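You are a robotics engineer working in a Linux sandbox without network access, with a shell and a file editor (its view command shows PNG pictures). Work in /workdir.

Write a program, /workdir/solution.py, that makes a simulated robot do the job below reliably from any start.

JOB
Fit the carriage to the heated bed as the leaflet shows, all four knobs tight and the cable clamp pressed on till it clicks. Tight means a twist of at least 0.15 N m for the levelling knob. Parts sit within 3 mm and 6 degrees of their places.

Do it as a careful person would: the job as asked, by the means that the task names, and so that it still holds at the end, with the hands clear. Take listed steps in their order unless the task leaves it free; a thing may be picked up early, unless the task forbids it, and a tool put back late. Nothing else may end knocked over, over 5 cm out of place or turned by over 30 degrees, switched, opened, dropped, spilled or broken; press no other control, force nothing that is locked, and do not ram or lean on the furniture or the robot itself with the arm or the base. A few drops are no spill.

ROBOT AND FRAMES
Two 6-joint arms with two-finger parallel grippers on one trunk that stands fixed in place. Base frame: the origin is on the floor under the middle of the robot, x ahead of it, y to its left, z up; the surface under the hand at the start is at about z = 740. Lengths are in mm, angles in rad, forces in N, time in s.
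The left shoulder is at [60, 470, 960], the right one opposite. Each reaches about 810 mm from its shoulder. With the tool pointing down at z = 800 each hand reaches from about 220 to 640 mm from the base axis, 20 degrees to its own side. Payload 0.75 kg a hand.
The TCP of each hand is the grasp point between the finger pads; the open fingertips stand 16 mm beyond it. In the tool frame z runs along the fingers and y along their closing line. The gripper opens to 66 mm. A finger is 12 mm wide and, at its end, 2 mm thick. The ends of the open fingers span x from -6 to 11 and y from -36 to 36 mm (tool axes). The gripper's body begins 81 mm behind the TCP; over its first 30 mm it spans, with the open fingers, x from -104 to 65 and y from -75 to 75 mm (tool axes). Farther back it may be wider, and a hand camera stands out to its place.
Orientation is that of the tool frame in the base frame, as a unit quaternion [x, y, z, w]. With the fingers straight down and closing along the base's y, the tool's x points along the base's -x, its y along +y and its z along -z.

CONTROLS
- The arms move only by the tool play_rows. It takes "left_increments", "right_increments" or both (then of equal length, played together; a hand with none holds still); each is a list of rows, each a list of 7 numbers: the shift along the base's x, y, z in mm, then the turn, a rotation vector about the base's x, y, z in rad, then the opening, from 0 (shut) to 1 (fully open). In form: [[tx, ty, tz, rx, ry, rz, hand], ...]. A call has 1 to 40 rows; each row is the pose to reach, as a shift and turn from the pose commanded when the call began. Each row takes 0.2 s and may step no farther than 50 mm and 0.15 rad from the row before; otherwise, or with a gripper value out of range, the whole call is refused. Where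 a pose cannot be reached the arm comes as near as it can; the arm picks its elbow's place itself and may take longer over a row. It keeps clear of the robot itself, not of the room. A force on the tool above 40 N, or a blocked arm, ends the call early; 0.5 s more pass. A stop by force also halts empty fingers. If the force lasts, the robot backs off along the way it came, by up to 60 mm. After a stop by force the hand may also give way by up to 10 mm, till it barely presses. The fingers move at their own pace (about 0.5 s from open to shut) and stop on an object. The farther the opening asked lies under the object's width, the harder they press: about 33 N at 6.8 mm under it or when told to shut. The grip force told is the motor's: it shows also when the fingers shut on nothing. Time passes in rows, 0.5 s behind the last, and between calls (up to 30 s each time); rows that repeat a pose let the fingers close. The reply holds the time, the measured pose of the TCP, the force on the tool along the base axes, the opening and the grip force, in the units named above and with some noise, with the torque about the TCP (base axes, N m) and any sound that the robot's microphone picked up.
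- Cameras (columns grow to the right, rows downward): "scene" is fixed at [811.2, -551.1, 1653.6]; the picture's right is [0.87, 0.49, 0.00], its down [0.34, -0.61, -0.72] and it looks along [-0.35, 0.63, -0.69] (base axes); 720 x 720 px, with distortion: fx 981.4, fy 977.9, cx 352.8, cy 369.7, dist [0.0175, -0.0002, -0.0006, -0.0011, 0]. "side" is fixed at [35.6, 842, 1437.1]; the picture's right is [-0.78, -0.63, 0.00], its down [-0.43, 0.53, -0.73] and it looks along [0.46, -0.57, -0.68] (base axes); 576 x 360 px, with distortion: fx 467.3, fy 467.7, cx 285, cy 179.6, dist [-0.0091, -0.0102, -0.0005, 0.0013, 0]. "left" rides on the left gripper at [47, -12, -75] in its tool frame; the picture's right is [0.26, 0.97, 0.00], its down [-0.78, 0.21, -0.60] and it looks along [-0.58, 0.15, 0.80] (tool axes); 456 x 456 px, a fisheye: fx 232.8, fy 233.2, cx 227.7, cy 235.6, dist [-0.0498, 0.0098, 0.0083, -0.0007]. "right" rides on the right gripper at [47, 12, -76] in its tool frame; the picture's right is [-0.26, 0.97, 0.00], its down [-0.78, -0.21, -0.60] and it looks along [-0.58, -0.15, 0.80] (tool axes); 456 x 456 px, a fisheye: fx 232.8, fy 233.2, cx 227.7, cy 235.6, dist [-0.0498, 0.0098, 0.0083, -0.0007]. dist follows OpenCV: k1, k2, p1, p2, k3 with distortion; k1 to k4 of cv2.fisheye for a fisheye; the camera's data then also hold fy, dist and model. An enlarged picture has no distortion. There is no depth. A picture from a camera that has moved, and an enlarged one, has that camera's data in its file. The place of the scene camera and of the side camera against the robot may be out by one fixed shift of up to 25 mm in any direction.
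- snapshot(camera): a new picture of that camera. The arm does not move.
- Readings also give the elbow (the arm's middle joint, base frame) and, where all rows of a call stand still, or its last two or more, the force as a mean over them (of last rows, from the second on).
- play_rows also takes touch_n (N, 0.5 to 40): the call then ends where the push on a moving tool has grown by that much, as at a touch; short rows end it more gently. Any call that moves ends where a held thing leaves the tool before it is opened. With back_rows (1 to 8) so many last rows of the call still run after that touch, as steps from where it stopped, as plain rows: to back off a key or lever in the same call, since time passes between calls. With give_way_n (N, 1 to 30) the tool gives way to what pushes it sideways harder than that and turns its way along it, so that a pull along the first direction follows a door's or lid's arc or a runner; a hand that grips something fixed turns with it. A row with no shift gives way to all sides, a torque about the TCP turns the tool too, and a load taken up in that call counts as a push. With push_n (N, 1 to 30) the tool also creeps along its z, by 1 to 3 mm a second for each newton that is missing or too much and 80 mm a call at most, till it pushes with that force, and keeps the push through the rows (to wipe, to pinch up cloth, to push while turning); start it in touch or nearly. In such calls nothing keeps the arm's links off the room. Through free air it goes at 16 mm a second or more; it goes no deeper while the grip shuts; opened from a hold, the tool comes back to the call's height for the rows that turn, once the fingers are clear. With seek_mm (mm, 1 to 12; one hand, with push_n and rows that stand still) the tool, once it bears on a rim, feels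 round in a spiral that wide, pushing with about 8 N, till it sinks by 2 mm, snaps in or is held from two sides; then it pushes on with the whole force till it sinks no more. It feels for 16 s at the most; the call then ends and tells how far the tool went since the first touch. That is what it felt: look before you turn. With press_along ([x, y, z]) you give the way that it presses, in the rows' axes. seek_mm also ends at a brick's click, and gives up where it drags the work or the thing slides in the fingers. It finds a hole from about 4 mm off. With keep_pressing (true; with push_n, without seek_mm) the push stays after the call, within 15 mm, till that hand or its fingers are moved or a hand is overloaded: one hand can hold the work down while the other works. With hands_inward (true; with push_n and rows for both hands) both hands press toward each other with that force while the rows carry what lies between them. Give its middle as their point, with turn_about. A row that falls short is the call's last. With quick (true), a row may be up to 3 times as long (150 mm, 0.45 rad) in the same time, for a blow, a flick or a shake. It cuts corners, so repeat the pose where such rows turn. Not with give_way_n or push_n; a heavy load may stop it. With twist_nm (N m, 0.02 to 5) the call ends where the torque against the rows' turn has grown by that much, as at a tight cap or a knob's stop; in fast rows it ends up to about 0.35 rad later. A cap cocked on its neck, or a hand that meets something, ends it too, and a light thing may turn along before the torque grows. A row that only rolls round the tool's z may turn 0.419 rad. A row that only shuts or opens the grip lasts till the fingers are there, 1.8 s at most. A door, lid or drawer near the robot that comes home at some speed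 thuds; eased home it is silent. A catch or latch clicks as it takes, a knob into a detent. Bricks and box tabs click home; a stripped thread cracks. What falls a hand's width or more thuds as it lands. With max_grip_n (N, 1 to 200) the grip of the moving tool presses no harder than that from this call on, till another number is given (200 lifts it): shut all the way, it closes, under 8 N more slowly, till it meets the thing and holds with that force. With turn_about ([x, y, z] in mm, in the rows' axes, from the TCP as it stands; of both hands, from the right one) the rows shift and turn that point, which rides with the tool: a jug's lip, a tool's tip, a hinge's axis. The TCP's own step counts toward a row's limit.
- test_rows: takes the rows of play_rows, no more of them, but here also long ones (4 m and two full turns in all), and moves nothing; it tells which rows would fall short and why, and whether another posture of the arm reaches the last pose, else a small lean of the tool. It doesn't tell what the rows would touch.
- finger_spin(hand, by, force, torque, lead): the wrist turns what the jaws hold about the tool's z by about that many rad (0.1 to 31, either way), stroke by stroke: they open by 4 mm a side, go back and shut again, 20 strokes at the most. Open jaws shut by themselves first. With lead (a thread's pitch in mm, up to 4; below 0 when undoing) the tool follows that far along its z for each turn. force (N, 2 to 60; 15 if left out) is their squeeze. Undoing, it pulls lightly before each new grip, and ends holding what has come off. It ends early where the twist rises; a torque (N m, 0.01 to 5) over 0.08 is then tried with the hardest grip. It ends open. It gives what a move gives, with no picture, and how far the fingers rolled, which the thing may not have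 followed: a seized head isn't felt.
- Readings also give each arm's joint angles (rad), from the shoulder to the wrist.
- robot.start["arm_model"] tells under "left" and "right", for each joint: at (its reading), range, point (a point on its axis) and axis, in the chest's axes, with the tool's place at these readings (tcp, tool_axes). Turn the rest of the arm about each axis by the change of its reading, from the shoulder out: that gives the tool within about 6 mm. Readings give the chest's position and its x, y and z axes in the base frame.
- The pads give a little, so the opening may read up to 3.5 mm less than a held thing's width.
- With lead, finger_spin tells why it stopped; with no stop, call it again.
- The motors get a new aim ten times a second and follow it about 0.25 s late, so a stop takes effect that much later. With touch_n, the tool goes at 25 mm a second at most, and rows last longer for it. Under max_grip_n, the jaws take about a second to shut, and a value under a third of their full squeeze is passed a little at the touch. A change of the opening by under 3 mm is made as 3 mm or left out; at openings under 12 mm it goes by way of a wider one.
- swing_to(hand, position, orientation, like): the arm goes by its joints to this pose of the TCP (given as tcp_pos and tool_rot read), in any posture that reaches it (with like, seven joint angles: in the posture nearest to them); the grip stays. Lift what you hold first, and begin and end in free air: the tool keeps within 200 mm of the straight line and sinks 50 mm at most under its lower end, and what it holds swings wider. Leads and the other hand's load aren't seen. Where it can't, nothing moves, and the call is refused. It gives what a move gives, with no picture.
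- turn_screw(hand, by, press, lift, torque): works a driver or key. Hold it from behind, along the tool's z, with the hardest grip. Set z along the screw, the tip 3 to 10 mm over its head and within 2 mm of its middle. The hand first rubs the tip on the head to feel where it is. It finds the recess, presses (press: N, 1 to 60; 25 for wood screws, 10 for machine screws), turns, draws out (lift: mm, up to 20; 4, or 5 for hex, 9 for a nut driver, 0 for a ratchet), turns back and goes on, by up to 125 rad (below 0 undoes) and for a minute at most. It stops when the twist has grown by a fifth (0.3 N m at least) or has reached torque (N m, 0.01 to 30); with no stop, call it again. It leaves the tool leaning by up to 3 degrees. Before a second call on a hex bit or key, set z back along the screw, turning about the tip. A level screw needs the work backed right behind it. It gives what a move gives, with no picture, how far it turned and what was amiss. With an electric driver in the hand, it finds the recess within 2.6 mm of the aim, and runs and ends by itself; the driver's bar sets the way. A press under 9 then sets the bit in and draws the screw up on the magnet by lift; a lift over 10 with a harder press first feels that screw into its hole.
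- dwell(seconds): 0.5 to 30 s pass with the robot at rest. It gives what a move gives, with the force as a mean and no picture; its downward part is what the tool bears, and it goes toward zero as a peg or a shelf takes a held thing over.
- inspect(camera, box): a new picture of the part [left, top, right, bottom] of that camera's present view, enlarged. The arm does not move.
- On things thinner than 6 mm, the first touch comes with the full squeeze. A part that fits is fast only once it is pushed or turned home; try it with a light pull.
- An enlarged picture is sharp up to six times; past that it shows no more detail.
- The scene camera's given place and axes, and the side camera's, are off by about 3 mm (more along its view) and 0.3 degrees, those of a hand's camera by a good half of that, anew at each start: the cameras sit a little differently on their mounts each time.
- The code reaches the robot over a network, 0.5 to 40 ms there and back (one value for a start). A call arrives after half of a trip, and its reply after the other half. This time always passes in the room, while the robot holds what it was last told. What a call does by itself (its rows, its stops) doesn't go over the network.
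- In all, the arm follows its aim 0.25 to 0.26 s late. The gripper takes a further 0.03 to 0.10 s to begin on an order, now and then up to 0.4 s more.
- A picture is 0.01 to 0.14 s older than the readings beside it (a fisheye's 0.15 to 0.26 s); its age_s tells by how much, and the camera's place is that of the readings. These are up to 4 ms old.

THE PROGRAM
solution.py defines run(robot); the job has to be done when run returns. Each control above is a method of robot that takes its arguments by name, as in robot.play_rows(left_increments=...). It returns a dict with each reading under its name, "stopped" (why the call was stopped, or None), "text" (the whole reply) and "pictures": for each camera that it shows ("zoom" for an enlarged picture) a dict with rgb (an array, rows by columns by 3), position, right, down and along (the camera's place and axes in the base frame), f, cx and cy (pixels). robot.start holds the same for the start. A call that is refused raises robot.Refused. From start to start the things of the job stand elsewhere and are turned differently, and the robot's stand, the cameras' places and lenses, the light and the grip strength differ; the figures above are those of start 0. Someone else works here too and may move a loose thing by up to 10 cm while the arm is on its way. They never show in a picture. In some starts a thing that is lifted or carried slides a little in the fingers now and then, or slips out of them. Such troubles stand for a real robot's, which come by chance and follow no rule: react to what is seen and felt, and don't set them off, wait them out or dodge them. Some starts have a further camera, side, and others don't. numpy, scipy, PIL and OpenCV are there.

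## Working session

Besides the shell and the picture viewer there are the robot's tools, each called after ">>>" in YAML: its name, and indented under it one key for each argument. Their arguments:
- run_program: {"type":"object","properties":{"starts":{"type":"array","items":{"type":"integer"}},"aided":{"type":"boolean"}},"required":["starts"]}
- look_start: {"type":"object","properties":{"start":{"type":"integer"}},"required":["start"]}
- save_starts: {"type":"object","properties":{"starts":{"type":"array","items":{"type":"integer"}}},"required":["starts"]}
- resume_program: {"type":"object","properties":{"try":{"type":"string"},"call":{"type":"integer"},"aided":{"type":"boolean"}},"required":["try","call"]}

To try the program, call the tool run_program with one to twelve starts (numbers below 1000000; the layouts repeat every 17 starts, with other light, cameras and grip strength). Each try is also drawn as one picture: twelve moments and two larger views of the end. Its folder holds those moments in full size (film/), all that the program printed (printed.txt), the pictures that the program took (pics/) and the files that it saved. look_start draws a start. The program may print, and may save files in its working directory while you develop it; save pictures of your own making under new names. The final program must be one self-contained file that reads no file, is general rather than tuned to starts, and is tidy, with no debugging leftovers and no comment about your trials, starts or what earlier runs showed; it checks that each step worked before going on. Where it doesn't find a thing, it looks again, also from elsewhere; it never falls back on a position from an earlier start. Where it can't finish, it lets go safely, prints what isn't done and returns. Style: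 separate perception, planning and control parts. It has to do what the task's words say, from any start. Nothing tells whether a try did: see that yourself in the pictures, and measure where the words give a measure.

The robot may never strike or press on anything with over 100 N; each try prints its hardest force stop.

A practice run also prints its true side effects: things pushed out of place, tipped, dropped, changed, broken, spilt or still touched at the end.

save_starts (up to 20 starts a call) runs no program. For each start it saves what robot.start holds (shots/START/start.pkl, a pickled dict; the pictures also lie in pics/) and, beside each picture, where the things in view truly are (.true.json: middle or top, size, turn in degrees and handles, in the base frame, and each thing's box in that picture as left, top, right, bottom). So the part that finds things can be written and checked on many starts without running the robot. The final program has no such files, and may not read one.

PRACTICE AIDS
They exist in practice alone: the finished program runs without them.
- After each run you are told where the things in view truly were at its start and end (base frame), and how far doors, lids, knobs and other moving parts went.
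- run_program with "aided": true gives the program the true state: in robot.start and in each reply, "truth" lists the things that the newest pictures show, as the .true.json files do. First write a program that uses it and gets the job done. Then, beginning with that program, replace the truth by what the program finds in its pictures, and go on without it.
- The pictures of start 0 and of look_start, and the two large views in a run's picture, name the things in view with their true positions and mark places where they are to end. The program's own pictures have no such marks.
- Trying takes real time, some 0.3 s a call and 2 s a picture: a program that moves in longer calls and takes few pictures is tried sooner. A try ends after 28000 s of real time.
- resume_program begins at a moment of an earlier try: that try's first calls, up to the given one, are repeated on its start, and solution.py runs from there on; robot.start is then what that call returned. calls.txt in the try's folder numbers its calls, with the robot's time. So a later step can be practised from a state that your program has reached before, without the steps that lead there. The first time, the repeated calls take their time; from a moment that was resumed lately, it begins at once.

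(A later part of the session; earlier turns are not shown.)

>>> resume_program:
  try: "061_start170"
  call: 556

```text
start 170: the program ran to its end; ended at 674 s after 0 calls; force stops 0; side effects: hb spacer3 is still touched; picture: runs/063_start170/film.png
truly, at the start (base frame, mm): heated bed middle [503.0, 302.0, 758.0], turned -94.0 degrees; bed carriage middle [386.0, 532.0, 752.0], turned -99.0 degrees; silicone spacer middle [313.0, 166.0, 749.0], turned -112.0 degrees; silicone spacer middle [434.0, -3.0, 749.0], turned -124.0 degrees; silicone spacer middle [320.0, 82.0, 749.0], turned -88.0 degrees; silicone spacer middle [449.0, -89.0, 749.0], turned -85.0 degrees; cable clamp middle [488.0, -34.0, 747.0], turned -107.0 degrees; levelling knob middle [412.0, 145.0, 747.0], turned -99.0 degrees; levelling knob middle [445.0, 56.0, 747.0], turned -111.0 degrees; levelling knob middle [580.0, 148.0, 747.0], turned -74.0 degrees; levelling knob middle [564.0, 17.0, 747.0], turned -63.0 degrees; terminal block middle [370.0, -280.0, 750.0], turned -90.0 degrees; plug-in relay middle [370.0, -335.0, 751.0], turned -90.0 degrees
truly, at the end (base frame, mm): heated bed middle [503.0, 301.0, 758.0], turned -94.0 degrees; bed carriage middle [386.0, 532.0, 752.0], turned -99.0 degrees; silicone spacer middle [558.0, 225.0, 752.0], turned -162.0 degrees; silicone spacer middle [568.0, 369.0, 752.0], turned -28.0 degrees; silicone spacer middle [424.0, 379.0, 752.0], turned 111.0 degrees; silicone spacer middle [414.0, 235.0, 784.0], turned 153.0 degrees; cable clamp middle [568.0, 297.0, 750.0], turned -94.0 degrees; levelling knob middle [412.0, 145.0, 747.0], turned -99.0 degrees; levelling knob middle [445.0, 56.0, 747.0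], turned -111.0 degrees; levelling knob middle [580.0, 148.0, 747.0], turned -74.0 degrees; levelling knob middle [564.0, 17.0, 747.0], turned -63.0 degrees; plug-in relay middle [370.0, -390.0, 751.0], turned -90.0 degrees; plug-in relay middle [370.0, -335.0, 751.0], turned -90.0 degrees; terminal block middle [370.0, -280.0, 750.0], turned -90.0 degrees; leaflet middle [739.0, 163.0, 873.0], turned -93.0 degrees; main board middle [490.0, -370.0, 752.0], turned -90.0 degrees
None
clock: 674.2
left_tcp_pos: [414.2, 230.0, 791.1]
left_tool_rot: [0.941, 0.338, 0.022, 0.007]
left_ft_force: [-8.8, 6.0, 11.7]
left_ft_torque: [-0.06, -0.09, -0.01]
left_grip_width: 14.0
left_grasp_force: 14.5
left_joint angles: [0.607, 0.51, 0.0, 1.799, -0.04, 0.796, -1.815]
left_elbow: [223.0, 357.0, 1192.9]
right_tcp_pos: [270.9, -388.0, 1022.6]
right_tool_rot: [-0.004, 0.998, 0.053, -0.013]
right_ft_force: [0.7, 0.1, -0.3]
right_ft_torque: [0.01, 0.0, -0.01]
right_grip_width: 31.2
right_grasp_force: 0.0
right_joint angles: [0.272, -0.438, 0.0, 2.128, 0.112, 1.45, 0.251]
right_elbow: [-10.9, -490.0, 1257.1]
chest position: [-0.1, -0.1, 960.0]
chest axes: [[1.0, 0.0, 0.0002], [0.0, 1.0, 0.0], [-0.0002, 0.0, 1.0]]
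```

```bash
cd /workdir && cp dev/versions/v7.py solution.py && md5sum solution.py runs/061_start170/solution.py
```

```text
239ef2159c52f93076492fa4f231f472  solution.py
239ef2159c52f93076492fa4f231f472  runs/061_start170/solution.py
```

```bash
cd /workdir && cat > solution.py <<'EOF'
def run(robot):
    print(robot.start["stopped"])
    print(robot.start["text"])
EOF
python3 - <<'EOF'
L=[l.split() for l in open('/workdir/runs/061_start170/calls.txt')]
rows=[(int(l[0]),float(l[1]),l[3]) for l in L]
for a,b in zip(rows,rows[1:]):
    if b[2]=='swing_to' and b[0]>556 and abs(b[1]-a[1]-0.72)>0.13: print(b[0],round(b[1]-a[1],1),end='; ')
print()
for lo,hi in ((749,820),(874,932),(988,1050),(1141,1200)):
    print(' '.join(f"{b[0]}{b[2][0] if b[2]!='swing_to' else 'S'}{b[1]-a[1]:.1f}" for a,b in zip(rows,rows[1:]) if lo<=b[0]<=hi and b[2] in('play_rows','swing_to')))
EOF
```

```text
848 0.9; 978 0.9; 
749p1.7 750p1.5 751p1.1 752p0.9 753p0.9 754p1.0 755p1.8 756p3.1 757p1.3 760p3.7 761p1.1 762p1.1 763p0.9 764p0.9 765p1.4 766p3.5 767p1.1 770p3.6 771p0.9 772p1.0 773p0.9 774p1.3 775p3.5 776p1.3 779p3.6 780p1.3 781p3.5 782p1.3 785p3.6 786p1.3 787p3.5 788p1.3 791p3.6 792p0.9 793p1.3 794p3.5 795p1.4 798p3.6 799p1.3 800p7.9 801p1.3 804p3.6 805p1.3 806p5.0 807S0.7 808S0.7 809S0.7 810S0.8 811S0.7 812S0.8 813S0.7 814S0.7 815S0.8 816S0.7 817p1.3 820p1.5
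874p1.8 875p1.1 876p1.5 877p1.5 878p1.5 879p1.4 880p1.1 881p0.9 882p0.9 883p0.9 884p0.9 885p1.4 886p5.9 887p1.3 890p3.6 891p1.3 892p5.2 893p1.3 896p3.6 897p1.3 898p5.2 899p1.3 902p3.7 903p0.9 904p1.7 905p9.3 906p1.3 909p3.6 910p1.3 911p10.4 912p1.1 915p3.6 916p0.9 917p1.4 918p8.7 919p1.3 922p3.6 923p1.3 924p9.3 925S0.7 926S0.7 927S0.8 928S0.7 929S0.7 930p1.6
988p1.2 989p1.5 990p1.5 991p1.5 992p1.4 993p0.9 994p0.9 995p1.3 996p3.5 997p1.3 1000p3.6 1001p1.3 1002p3.5 1003p1.4 1006p3.6 1007p1.3 1008p3.5 1009p1.3 1012p3.6 1013p1.3 1014p3.9 1015p1.3 1018p3.6 1019p1.3 1020p3.9 1021p1.3 1024p3.7 1025p1.3 1026p8.7 1027p1.3 1030p3.7 1031p0.9 1032p1.3 1033p6.3 1034p1.3 1037p3.7 1038p1.4 1039p3.2 1040S0.7 1041S0.7 1042S0.8 1043S0.7 1044S0.7 1045S0.8 1046S0.7 1047S0.7 1048p1.8
1141p3.2 1142p1.2 1143p1.5 1144p1.5 1145p1.5 1146p1.1 1147p1.0 1148p0.9 1149p1.3 1150p5.5 1151p1.3 1154p3.6 1155p0.9 1156p0.9 1157p0.9 1158p1.0 1159p1.8 1160p5.5 1161p1.3 1164p3.7 1165p1.5 1166p3.5 1167p1.3 1170p3.6 1171p1.3 1172p10.3 1173p1.4 1176p3.7 1177p1.3 1178p10.7 1179p1.3 1182p3.6 1183p1.3 1184p9.2 1185p1.1 1188p3.7 1189p1.0 1190p0.9 1191p1.3 1192p6.8 1193S0.8 1194S0.7 1195S0.7 1196S0.8 1197S0.7 1198p1.3
```

>>> resume_program:
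  try: "061_start170"
  call: 929

```text
start 170: the program ran to its end; ended at 1127 s after 0 calls; force stops 1, the hardest at 46 N; side effects: hb knob0 is still touched; picture: runs/064_start170/film.png
truly, at the start (base frame, mm): heated bed middle [503.0, 302.0, 758.0], turned -94.0 degrees; bed carriage middle [386.0, 532.0, 752.0], turned -99.0 degrees; silicone spacer middle [313.0, 166.0, 749.0], turned -112.0 degrees; silicone spacer middle [434.0, -3.0, 749.0], turned -124.0 degrees; silicone spacer middle [320.0, 82.0, 749.0], turned -88.0 degrees; silicone spacer middle [449.0, -89.0, 749.0], turned -85.0 degrees; cable clamp middle [488.0, -34.0, 747.0], turned -107.0 degrees; levelling knob middle [412.0, 145.0, 747.0], turned -99.0 degrees; levelling knob middle [445.0, 56.0, 747.0], turned -111.0 degrees; levelling knob middle [580.0, 148.0, 747.0], turned -74.0 degrees; levelling knob middle [564.0, 17.0, 747.0], turned -63.0 degrees; terminal block middle [370.0, -280.0, 750.0], turned -90.0 degrees; plug-in relay middle [370.0, -335.0, 751.0], turned -90.0 degrees
truly, at the end (base frame, mm): heated bed middle [499.0, 304.0, 758.0], turned -94.0 degrees; bed carriage middle [486.0, 304.0, 773.0], turned -94.0 degrees; silicone spacer middle [552.0, 228.0, 752.0], turned -163.0 degrees; silicone spacer middle [563.0, 372.0, 752.0], turned -27.0 degrees; silicone spacer middle [419.0, 382.0, 752.0], turned 110.0 degrees; silicone spacer middle [409.0, 239.0, 752.0], turned 153.0 degrees; cable clamp middle [564.0, 299.0, 750.0], turned -94.0 degrees; levelling knob middle [419.0, 382.0, 772.0], turned 25.0 degrees; levelling knob middle [445.0, 56.0, 747.0], turned -111.0 degrees; levelling knob middle [552.0, 228.0,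 772.0], turned -146.0 degrees; levelling knob middle [564.0, 17.0, 747.0], turned -63.0 degrees; plug-in relay middle [370.0, -390.0, 751.0], turned -90.0 degrees; plug-in relay middle [370.0, -335.0, 751.0], turned -90.0 degrees; terminal block middle [370.0, -280.0, 750.0], turned -90.0 degrees; main board middle [490.0, -370.0, 752.0], turned -90.0 degrees; controller casing middle [490.0, -530.0, 769.0], turned -90.0 degrees
None
clock: 1126.5
left_tcp_pos: [420.9, 379.4, 787.0]
left_tool_rot: [0.998, 0.064, 0.012, -0.006]
left_ft_force: [-1.1, 1.4, 0.6]
left_ft_torque: [-0.27, 0.22, 0.0]
left_grip_width: 35.1
left_grasp_force: 31.6
left_joint angles: [0.255, 0.398, 0.0, 2.028, -0.03, 0.695, -2.737]
left_elbow: [226.0, 427.0, 1212.9]
right_tcp_pos: [270.7, -388.1, 1023.1]
right_tool_rot: [-0.004, 0.998, 0.054, -0.013]
right_ft_force: [-0.3, -0.3, -0.2]
right_ft_torque: [0.0, 0.0, 0.01]
right_grip_width: 31.2
right_grasp_force: 0.0
right_joint angles: [0.272, -0.44, 0.0, 2.128, 0.112, 1.45, 0.25]
right_elbow: [-10.9, -490.0, 1257.1]
chest position: [0.1, -0.1, 960.0]
chest axes: [[1.0, 0.0, 0.0], [0.0, 1.0, 0.0], [0.0, 0.0, 1.0]]
stops so far: 1, the hardest at 46 N
```

```bash
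cd /workdir && cp dev/versions/v7.py solution.py && md5sum solution.py
```

```text
239ef2159c52f93076492fa4f231f472  solution.py
```

```bash
cd /workdir && cat > solution.py <<'EOF'
def run(robot):
    print(robot.start["stopped"])
    print(robot.start["text"])
EOF
```

```text
(no output)
```

>>> resume_program:
  try: "061_start170"
  call: 735

```text
start 170: the program ran to its end; ended at 835 s after 0 calls; force stops 1, the hardest at 46 N; side effects: hb knob2 is still touched; picture: runs/065_start170/film.png
truly, at the start (base frame, mm): heated bed middle [503.0, 302.0, 758.0], turned -94.0 degrees; bed carriage middle [386.0, 532.0, 752.0], turned -99.0 degrees; silicone spacer middle [313.0, 166.0, 749.0], turned -112.0 degrees; silicone spacer middle [434.0, -3.0, 749.0], turned -124.0 degrees; silicone spacer middle [320.0, 82.0, 749.0], turned -88.0 degrees; silicone spacer middle [449.0, -89.0, 749.0], turned -85.0 degrees; cable clamp middle [488.0, -34.0, 747.0], turned -107.0 degrees; levelling knob middle [412.0, 145.0, 747.0], turned -99.0 degrees; levelling knob middle [445.0, 56.0, 747.0], turned -111.0 degrees; levelling knob middle [580.0, 148.0, 747.0], turned -74.0 degrees; levelling knob middle [564.0, 17.0, 747.0], turned -63.0 degrees; terminal block middle [370.0, -280.0, 750.0], turned -90.0 degrees; plug-in relay middle [370.0, -335.0, 751.0], turned -90.0 degrees
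truly, at the end (base frame, mm): heated bed middle [501.0, 304.0, 758.0], turned -94.0 degrees; bed carriage middle [488.0, 304.0, 773.0], turned -94.0 degrees; silicone spacer middle [554.0, 228.0, 752.0], turned -163.0 degrees; silicone spacer middle [565.0, 372.0, 752.0], turned -27.0 degrees; silicone spacer middle [421.0, 383.0, 752.0], turned 109.0 degrees; silicone spacer middle [411.0, 239.0, 752.0], turned 153.0 degrees; cable clamp middle [566.0, 299.0, 750.0], turned -94.0 degrees; levelling knob middle [412.0, 145.0, 747.0], turned -99.0 degrees; levelling knob middle [445.0, 56.0, 747.0], turned -111.0 degrees; levelling knob middle [555.0, 228.0, 777.0], turned -124.0 degrees; levelling knob middle [564.0, 17.0, 747.0], turned -63.0 degrees; leaflet middle [739.0, 163.0, 873.0], turned -93.0 degrees; plug-in relay middle [370.0, -390.0, 751.0], turned -90.0 degrees; plug-in relay middle [370.0, -335.0, 751.0], turned -90.0 degrees; terminal block middle [370.0, -280.0, 750.0], turned -90.0 degrees; main board middle [490.0, -370.0, 752.0], turned -90.0 degrees
None
clock: 834.9
left_tcp_pos: [552.3, 224.4, 789.3]
left_tool_rot: [0.425, 0.902, -0.012, 0.077]
left_ft_force: [-12.4, 6.9, 3.0]
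left_ft_torque: [-0.14, -0.42, 0.03]
left_grip_width: 35.1
left_grasp_force: 31.7
left_joint angles: [0.456, 0.789, 0.0, 1.276, 0.026, 0.922, -0.442]
left_elbow: [289.0, 358.0, 1128.9]
right_tcp_pos: [270.7, -388.1, 1023.1]
right_tool_rot: [-0.004, 0.998, 0.054, -0.013]
right_ft_force: [-0.3, -0.3, -0.2]
right_ft_torque: [0.0, 0.01, 0.0]
right_grip_width: 31.2
right_grasp_force: 0.0
right_joint angles: [0.272, -0.44, 0.0, 2.128, 0.112, 1.45, 0.25]
right_elbow: [-10.9, -490.0, 1257.1]
chest position: [0.2, -0.1, 960.0]
chest axes: [[1.0, 0.0, -0.0001], [0.0, 1.0, 0.0], [0.0001, 0.0, 1.0]]
stops so far: 1, the hardest at 46 N
```

```bash
cd /workdir && cp dev/versions/v7.py solution.py && md5sum solution.py
```

```text
239ef2159c52f93076492fa4f231f472  solution.py
```

```bash
cd /workdir && cat > solution.py <<'EOF'
def run(robot):
    print(robot.start["stopped"])
    print(robot.start["text"])
EOF
```

```text
(no output)
```

>>> resume_program:
  try: "061_start170"
  call: 673

```text
start 170: the program ran to its end; ended at 776 s after 0 calls; force stops 0; side effects: hb carriage is still touched; picture: runs/066_start170/film.png
truly, at the start (base frame, mm): heated bed middle [503.0, 302.0, 758.0], turned -94.0 degrees; bed carriage middle [386.0, 532.0, 752.0], turned -99.0 degrees; silicone spacer middle [313.0, 166.0, 749.0], turned -112.0 degrees; silicone spacer middle [434.0, -3.0, 749.0], turned -124.0 degrees; silicone spacer middle [320.0, 82.0, 749.0], turned -88.0 degrees; silicone spacer middle [449.0, -89.0, 749.0], turned -85.0 degrees; cable clamp middle [488.0, -34.0, 747.0], turned -107.0 degrees; levelling knob middle [412.0, 145.0, 747.0], turned -99.0 degrees; levelling knob middle [445.0, 56.0, 747.0], turned -111.0 degrees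; levelling knob middle [580.0, 148.0, 747.0], turned -74.0 degrees; levelling knob middle [564.0, 17.0, 747.0], turned -63.0 degrees; terminal block middle [370.0, -280.0, 750.0], turned -90.0 degrees; plug-in relay middle [370.0, -335.0, 751.0], turned -90.0 degrees
truly, at the end (base frame, mm): heated bed middle [503.0, 301.0, 758.0], turned -94.0 degrees; bed carriage middle [491.0, 302.0, 783.0], turned -94.0 degrees; silicone spacer middle [557.0, 225.0, 752.0], turned -162.0 degrees; silicone spacer middle [568.0, 369.0, 752.0], turned -28.0 degrees; silicone spacer middle [424.0, 379.0, 752.0], turned 111.0 degrees; silicone spacer middle [413.0, 236.0, 752.0], turned 153.0 degrees; cable clamp middle [568.0, 296.0, 750.0], turned -94.0 degrees; levelling knob middle [412.0, 145.0, 747.0], turned -99.0 degrees; levelling knob middle [445.0, 56.0, 747.0], turned -111.0 degrees; levelling knob middle [580.0, 148.0, 747.0], turned -74.0 degrees; levelling knob middle [564.0, 17.0, 747.0], turned -63.0 degrees; leaflet middle [739.0, 163.0, 873.0], turned -93.0 degrees; plug-in relay middle [370.0, -390.0, 751.0], turned -90.0 degrees; plug-in relay middle [370.0, -335.0, 751.0], turned -90.0 degrees; terminal block middle [370.0, -280.0, 750.0], turned -90.0 degrees; main board middle [490.0, -370.0, 752.0], turned -90.0 degrees
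None
clock: 776.3
left_tcp_pos: [490.2, 298.2, 793.7]
left_tool_rot: [0.048, 0.999, 0.012, 0.007]
left_ft_force: [-1.4, 1.1, 3.9]
left_ft_torque: [0.12, 0.44, -0.05]
left_grip_width: 11.3
left_grasp_force: 31.8
left_joint angles: [0.391, 0.611, 0.0, 1.595, -0.033, 0.932, 0.314]
left_elbow: [264.0, 386.0, 1171.9]
right_tcp_pos: [270.7, -388.1, 1023.0]
right_tool_rot: [-0.004, 0.998, 0.054, -0.013]
right_ft_force: [-0.2, -0.2, -0.2]
right_ft_torque: [0.0, 0.0, 0.0]
right_grip_width: 31.2
right_grasp_force: 0.0
right_joint angles: [0.272, -0.44, 0.0, 2.128, 0.112, 1.45, 0.25]
right_elbow: [-10.9, -490.0, 1257.1]
chest position: [0.1, -0.1, 960.0]
chest axes: [[1.0, 0.0, 0.0], [0.0, 1.0, 0.0], [0.0, 0.0, 1.0]]
```

>>> resume_program:
  try: "061_start170"
  call: 716

```text
start 170: the program ran to its end; ended at 821 s after 0 calls; force stops 1, the hardest at 46 N; side effects: hb knob2 is still touched; picture: runs/067_start170/film.png
truly, at the start (base frame, mm): heated bed middle [503.0, 302.0, 758.0], turned -94.0 degrees; bed carriage middle [386.0, 532.0, 752.0], turned -99.0 degrees; silicone spacer middle [313.0, 166.0, 749.0], turned -112.0 degrees; silicone spacer middle [434.0, -3.0, 749.0], turned -124.0 degrees; silicone spacer middle [320.0, 82.0, 749.0], turned -88.0 degrees; silicone spacer middle [449.0, -89.0, 749.0], turned -85.0 degrees; cable clamp middle [488.0, -34.0, 747.0], turned -107.0 degrees; levelling knob middle [412.0, 145.0, 747.0], turned -99.0 degrees; levelling knob middle [445.0, 56.0, 747.0], turned -111.0 degrees; levelling knob middle [580.0, 148.0, 747.0], turned -74.0 degrees; levelling knob middle [564.0, 17.0, 747.0], turned -63.0 degrees; terminal block middle [370.0, -280.0, 750.0], turned -90.0 degrees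; plug-in relay middle [370.0, -335.0, 751.0], turned -90.0 degrees
truly, at the end (base frame, mm): heated bed middle [501.0, 304.0, 758.0], turned -94.0 degrees; bed carriage middle [488.0, 304.0, 773.0], turned -94.0 degrees; silicone spacer middle [555.0, 228.0, 752.0], turned -163.0 degrees; silicone spacer middle [566.0, 372.0, 752.0], turned -27.0 degrees; silicone spacer middle [421.0, 382.0, 752.0], turned 109.0 degrees; silicone spacer middle [411.0, 239.0, 752.0], turned 153.0 degrees; cable clamp middle [566.0, 299.0, 750.0], turned -94.0 degrees; levelling knob middle [412.0, 145.0, 747.0], turned -99.0 degrees; levelling knob middle [445.0, 56.0, 747.0], turned -111.0 degrees; levelling knob middle [559.0, 225.0, 791.0], turned -124.0 degrees; levelling knob middle [564.0, 17.0, 747.0], turned -63.0 degrees; leaflet middle [739.0, 163.0, 873.0], turned -93.0 degrees; plug-in relay middle [370.0, -390.0, 751.0], turned -90.0 degrees; plug-in relay middle [370.0, -335.0, 751.0], turned -90.0 degrees; terminal block middle [370.0, -280.0, 750.0], turned -90.0 degrees; main board middle [490.0, -370.0, 752.0], turned -90.0 degrees
None
taken
```

```bash
cd /workdir && cp dev/versions/v7.py solution.py && md5sum solution.py
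```

```text
239ef2159c52f93076492fa4f231f472  solution.py
```

```bash
cd /workdir && cat > solution.py <<'EOF'
def run(robot):
    print(robot.start["stopped"])
    print(robot.start["text"])
EOF
```

```text
(no output)
```

>>> resume_program:
  try: "061_start170"
  call: 682

```text
start 170: the program ran to its end; ended at 783 s after 0 calls; force stops 1, the hardest at 46 N; side effects: hb carriage is still touched; picture: runs/068_start170/film.png
truly, at the start (base frame, mm): heated bed middle [503.0, 302.0, 758.0], turned -94.0 degrees; bed carriage middle [386.0, 532.0, 752.0], turned -99.0 degrees; silicone spacer middle [313.0, 166.0, 749.0], turned -112.0 degrees; silicone spacer middle [434.0, -3.0, 749.0], turned -124.0 degrees; silicone spacer middle [320.0, 82.0, 749.0], turned -88.0 degrees; silicone spacer middle [449.0, -89.0, 749.0], turned -85.0 degrees; cable clamp middle [488.0, -34.0, 747.0], turned -107.0 degrees; levelling knob middle [412.0, 145.0, 747.0], turned -99.0 degrees; levelling knob middle [445.0, 56.0, 747.0], turned -111.0 degrees; levelling knob middle [580.0, 148.0, 747.0], turned -74.0 degrees; levelling knob middle [564.0, 17.0, 747.0], turned -63.0 degrees; terminal block middle [370.0, -280.0, 750.0], turned -90.0 degrees; plug-in relay middle [370.0, -335.0, 751.0], turned -90.0 degrees
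truly, at the end (base frame, mm): heated bed middle [501.0, 304.0, 758.0], turned -94.0 degrees; bed carriage middle [488.0, 304.0, 774.0], turned -94.0 degrees; silicone spacer middle [555.0, 228.0, 752.0], turned -163.0 degrees; silicone spacer middle [566.0, 372.0, 752.0], turned -27.0 degrees; silicone spacer middle [421.0, 382.0, 752.0], turned 110.0 degrees; silicone spacer middle [411.0, 239.0, 752.0], turned 153.0 degrees; cable clamp middle [566.0, 299.0, 750.0], turned -94.0 degrees; levelling knob middle [412.0, 145.0, 747.0], turned -99.0 degrees; levelling knob middle [445.0, 56.0, 747.0], turned -111.0 degrees; levelling knob middle [580.0, 148.0, 747.0], turned -74.0 degrees; levelling knob middle [564.0, 17.0, 747.0], turned -63.0 degrees; leaflet middle [739.0, 163.0, 873.0], turned -93.0 degrees; plug-in relay middle [370.0, -390.0, 751.0], turned -90.0 degrees; plug-in relay middle [370.0, -335.0, 751.0], turned -90.0 degrees; terminal block middle [370.0, -280.0, 750.0], turned -90.0 degrees; main board middle [490.0, -370.0, 752.0], turned -90.0 degrees
None
clock: 782.7
left_tcp_pos: [490.3, 299.9, 783.0]
left_tool_rot: [0.047, 0.999, 0.013, 0.008]
left_ft_force: [-0.6, 0.4, -2.0]
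left_ft_torque: [0.1, 0.0, -0.05]
left_grip_width: 11.3
left_grasp_force: 31.8
left_joint angles: [0.389, 0.63, 0.0, 1.604, -0.038, 0.902, 0.318]
left_elbow: [268.0, 385.0, 1166.9]
right_tcp_pos: [270.7, -388.1, 1023.0]
right_tool_rot: [-0.004, 0.998, 0.054, -0.013]
right_ft_force: [-0.2, -0.2, -0.2]
right_ft_torque: [0.0, 0.0, 0.0]
right_grip_width: 31.2
right_grasp_force: 0.0
right_joint angles: [0.272, -0.44, 0.0, 2.128, 0.112, 1.45, 0.25]
right_elbow: [-10.9, -490.0, 1257.1]
chest position: [0.1, -0.1, 960.0]
chest axes: [[1.0, 0.0, 0.0], [0.0, 1.0, 0.0], [0.0, 0.0, 1.0]]
stops so far: 1, the hardest at 46 N
```

```bash
cd /workdir && cp dev/versions/v7.py solution.py && md5sum solution.py
```

```text
239ef2159c52f93076492fa4f231f472  solution.py
```

```bash
cd /workdir && sed -n 672,684p runs/061_start170/calls.txt; cat > solution.py <<'EOF'
def run(robot):
    print(robot.start["stopped"])
    print(robot.start["text"])
EOF
```

```text
672 775.5 s swing_to
673 776.3 s swing_to
674 777.2 s play_rows
675 778.1 s play_rows
676 779.0 s play_rows
677 779.9 s play_rows
678 780.9 s play_rows
679 781.9 s dwell
680 781.9 s snapshot
681 781.9 s snapshot
682 782.7 s swing_to
683 784.2 s play_rows
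684 785.6 s play_rows
```

>>> resume_program:
  try: "061_start170"
  call: 678

```text
start 170: the program ran to its end; ended at 781 s after 0 calls; force stops 0; side effects: hb carriage is still touched; picture: runs/069_start170/film.png
truly, at the start (base frame, mm): heated bed middle [503.0, 302.0, 758.0], turned -94.0 degrees; bed carriage middle [386.0, 532.0, 752.0], turned -99.0 degrees; silicone spacer middle [313.0, 166.0, 749.0], turned -112.0 degrees; silicone spacer middle [434.0, -3.0, 749.0], turned -124.0 degrees; silicone spacer middle [320.0, 82.0, 749.0], turned -88.0 degrees; silicone spacer middle [449.0, -89.0, 749.0], turned -85.0 degrees; cable clamp middle [488.0, -34.0, 747.0], turned -107.0 degrees; levelling knob middle [412.0, 145.0, 747.0], turned -99.0 degrees; levelling knob middle [445.0, 56.0, 747.0], turned -111.0 degrees; levelling knob middle [580.0, 148.0, 747.0], turned -74.0 degrees; levelling knob middle [564.0, 17.0, 747.0], turned -63.0 degrees; terminal block middle [370.0, -280.0, 750.0], turned -90.0 degrees; plug-in relay middle [370.0, -335.0, 751.0], turned -90.0 degrees
truly, at the end (base frame, mm): heated bed middle [503.0, 301.0, 758.0], turned -94.0 degrees; bed carriage middle [491.0, 302.0, 773.0], turned -94.0 degrees; silicone spacer middle [557.0, 225.0, 752.0], turned -162.0 degrees; silicone spacer middle [568.0, 369.0, 752.0], turned -28.0 degrees; silicone spacer middle [424.0, 379.0, 752.0], turned 111.0 degrees; silicone spacer middle [413.0, 236.0, 752.0], turned 154.0 degrees; cable clamp middle [568.0, 296.0, 750.0], turned -94.0 degrees; levelling knob middle [412.0, 145.0, 747.0], turned -99.0 degrees; levelling knob middle [445.0, 56.0, 747.0], turned -111.0 degrees; levelling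 knob middle [580.0, 148.0, 747.0], turned -74.0 degrees; levelling knob middle [564.0, 17.0, 747.0], turned -63.0 degrees; leaflet middle [739.0, 163.0, 873.0], turned -93.0 degrees; plug-in relay middle [370.0, -390.0, 751.0], turned -90.0 degrees; plug-in relay middle [370.0, -335.0, 751.0], turned -90.0 degrees; terminal block middle [370.0, -280.0, 750.0], turned -90.0 degrees; main board middle [490.0, -370.0, 752.0], turned -90.0 degrees
None
clock: 780.9
left_tcp_pos: [490.6, 297.9, 783.8]
left_tool_rot: [0.048, 0.999, 0.011, 0.01]
left_ft_force: [4.2, -0.7, 7.4]
left_ft_torque: [0.04, 0.61, 0.0]
left_grip_width: 11.3
left_grasp_force: 31.8
left_joint angles: [0.391, 0.628, 0.0, 1.604, -0.035, 0.901, 0.318]
left_elbow: [267.0, 384.0, 1167.9]
right_tcp_pos: [270.7, -388.1, 1023.0]
right_tool_rot: [-0.004, 0.998, 0.054, -0.013]
right_ft_force: [-0.2, -0.2, -0.2]
right_ft_torque: [0.0, 0.0, 0.0]
right_grip_width: 31.2
right_grasp_force: 0.0
right_joint angles: [0.272, -0.44, 0.0, 2.128, 0.112, 1.45, 0.25]
right_elbow: [-10.9, -490.0, 1257.1]
left joints allow a turn about the tool's z of: [3.316, -2.618]
chest position: [-0.0, -0.1, 960.0]
chest axes: [[1.0, 0.0, 0.0001], [0.0, 1.0, 0.0], [-0.0001, 0.0, 1.0]]
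```

```bash
cd /workdir && cp dev/versions/v7.py solution.py && md5sum solution.py runs/061_start184/solution.py; python3 -c "import ast;ast.parse(open('solution.py').read());print('parses')"; grep -n -i -E "open\(|pickle|truth|np\.load|imread|imwrite|start ?[0-9]|trial|debug|TODO|run [0-9]" solution.py; grep -n "^import\|^from\|print(" solution.py; sed -n 1,25p solution.py
```

```text
239ef2159c52f93076492fa4f231f472  solution.py
239ef2159c52f93076492fa4f231f472  runs/061_start184/solution.py
parses
8:import copy
9:from collections import namedtuple
11:import cv2
12:import numpy as np
13:from scipy.optimize import least_squares
14:from scipy.spatial import ConvexHull
15:from scipy.spatial.transform import Rotation
1417:                print(f"{step.kind.name}: {trouble}")
1832:            print(f"Stopped: {trouble}")
1833:    print("Not done: " + ", ".join(job.undone()) if job.undone() else "The carriage is fitted.")
"""Fit the carriage to the heated bed, in the leaflet's order.

The left hand builds: cable clamp, four spacers, carriage, four knobs. What it
cannot take from straight above is first brought nearer, by either hand. Every
part is set down by sight: the hand's camera measures the bed and the held part
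in the same picture. Lengths are in mm, angles in rad, poses are 4 x 4 matrices.
"""
import copy
from collections import namedtuple

import cv2
import numpy as np
from scipy.optimize import least_squares
from scipy.spatial import ConvexHull
from scipy.spatial.transform import Rotation

# =============================================================================
# Geometry
# =============================================================================

TABLE = 740.0
UP = np.array([0.0, 0.0, 1.0])
TOOL_DOWN = np.diag([-1.0, 1.0, -1.0])
FINGERTIP = 16.0
FULL_OPENING = 66.0
```

```bash
cd /workdir && cat > solution.py <<'EOF'
def run(robot):
    print(robot.start["stopped"])
    print(robot.start["text"])
EOF
```

```text
(no output)
```

>>> resume_program:
  try: "061_start170"
  call: 679

```text
start 170: the program ran to its end; ended at 782 s after 0 calls; force stops 1, the hardest at 46 N; side effects: hb carriage is still touched; picture: runs/070_start170/film.png
truly, at the start (base frame, mm): heated bed middle [503.0, 302.0, 758.0], turned -94.0 degrees; bed carriage middle [386.0, 532.0, 752.0], turned -99.0 degrees; silicone spacer middle [313.0, 166.0, 749.0], turned -112.0 degrees; silicone spacer middle [434.0, -3.0, 749.0], turned -124.0 degrees; silicone spacer middle [320.0, 82.0, 749.0], turned -88.0 degrees; silicone spacer middle [449.0, -89.0, 749.0], turned -85.0 degrees; cable clamp middle [488.0, -34.0, 747.0], turned -107.0 degrees; levelling knob middle [412.0, 145.0, 747.0], turned -99.0 degrees; levelling knob middle [445.0, 56.0, 747.0], turned -111.0 degrees; levelling knob middle [580.0, 148.0, 747.0], turned -74.0 degrees; levelling knob middle [564.0, 17.0, 747.0], turned -63.0 degrees; terminal block middle [370.0, -280.0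, 750.0], turned -90.0 degrees; plug-in relay middle [370.0, -335.0, 751.0], turned -90.0 degrees
truly, at the end (base frame, mm): heated bed middle [501.0, 304.0, 758.0], turned -94.0 degrees; bed carriage middle [488.0, 304.0, 774.0], turned -94.0 degrees; silicone spacer middle [555.0, 228.0, 752.0], turned -163.0 degrees; silicone spacer middle [566.0, 372.0, 752.0], turned -27.0 degrees; silicone spacer middle [421.0, 382.0, 752.0], turned 110.0 degrees; silicone spacer middle [411.0, 239.0, 752.0], turned 153.0 degrees; cable clamp middle [566.0, 299.0, 750.0], turned -94.0 degrees; levelling knob middle [412.0, 145.0, 747.0], turned -99.0 degrees; levelling knob middle [445.0, 56.0, 747.0], turned -111.0 degrees; levelling knob middle [580.0, 148.0, 747.0], turned -74.0 degrees; levelling knob middle [564.0, 17.0, 747.0], turned -63.0 degrees; leaflet middle [739.0, 163.0, 873.0], turned -93.0 degrees; plug-in relay middle [370.0, -390.0, 751.0], turned -90.0 degrees; plug-in relay middle [370.0, -335.0, 751.0], turned -90.0 degrees; terminal block middle [370.0, -280.0, 750.0], turned -90.0 degrees; main board middle [490.0, -370.0, 752.0], turned -90.0 degrees
stopped (left hand): the force on the tool passed its limit at 46 N (the readings are from after the stop); the commanded pose is now the measured one
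clock: 781.9
left_tcp_pos: [490.3, 299.9, 783.0]
left_tool_rot: [0.047, 0.999, 0.013, 0.008]
left_ft_force: [-6.5, 3.6, -1.1]
left_mean force: [4.16, -0.29, 8.87]
left_ft_torque: [-0.34, -0.38, 0.01]
left_grip_width: 11.3
left_grasp_force: 31.7
left_joint angles: [0.389, 0.63, 0.0, 1.604, -0.037, 0.902, 0.318]
left_elbow: [268.1, 385.1, 1166.9]
right_tcp_pos: [270.7, -388.1, 1023.0]
right_tool_rot: [-0.005, 0.998, 0.054, -0.012]
right_ft_force: [0.2, 0.2, 0.2]
right_mean force: [0.03, 0.23, -0.02]
right_ft_torque: [0.03, 0.01, 0.04]
right_grip_width: 31.2
right_grasp_force: 0.1
right_joint angles: [0.272, -0.44, 0.0, 2.128, 0.112, 1.45, 0.25]
right_elbow: [-11.0, -490.1, 1256.9]
chest position: [0.1, -0.1, 960.0]
chest axes: [[1.0, 0.0, 0.0], [0.0, 1.0, 0.0], [0.0, 0.0, 1.0]]
stops so far: 1, the hardest at 46 N
stopped (left hand): the force on the tool passed its limit at 46 N (the readings are from after the stop); the commanded pose is now the measured one
```

```bash
cd /workdir && cp dev/versions/v7.py solution.py; md5sum solution.py runs/061_start*/solution.py | awk '{print $1}' | sort | uniq -c; wc -l solution.py; cat runs/061_start*/printed.txt | sort | uniq -c
```

```text
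     13 239ef2159c52f93076492fa4f231f472
1833 solution.py
     12 The carriage is fitted.
```

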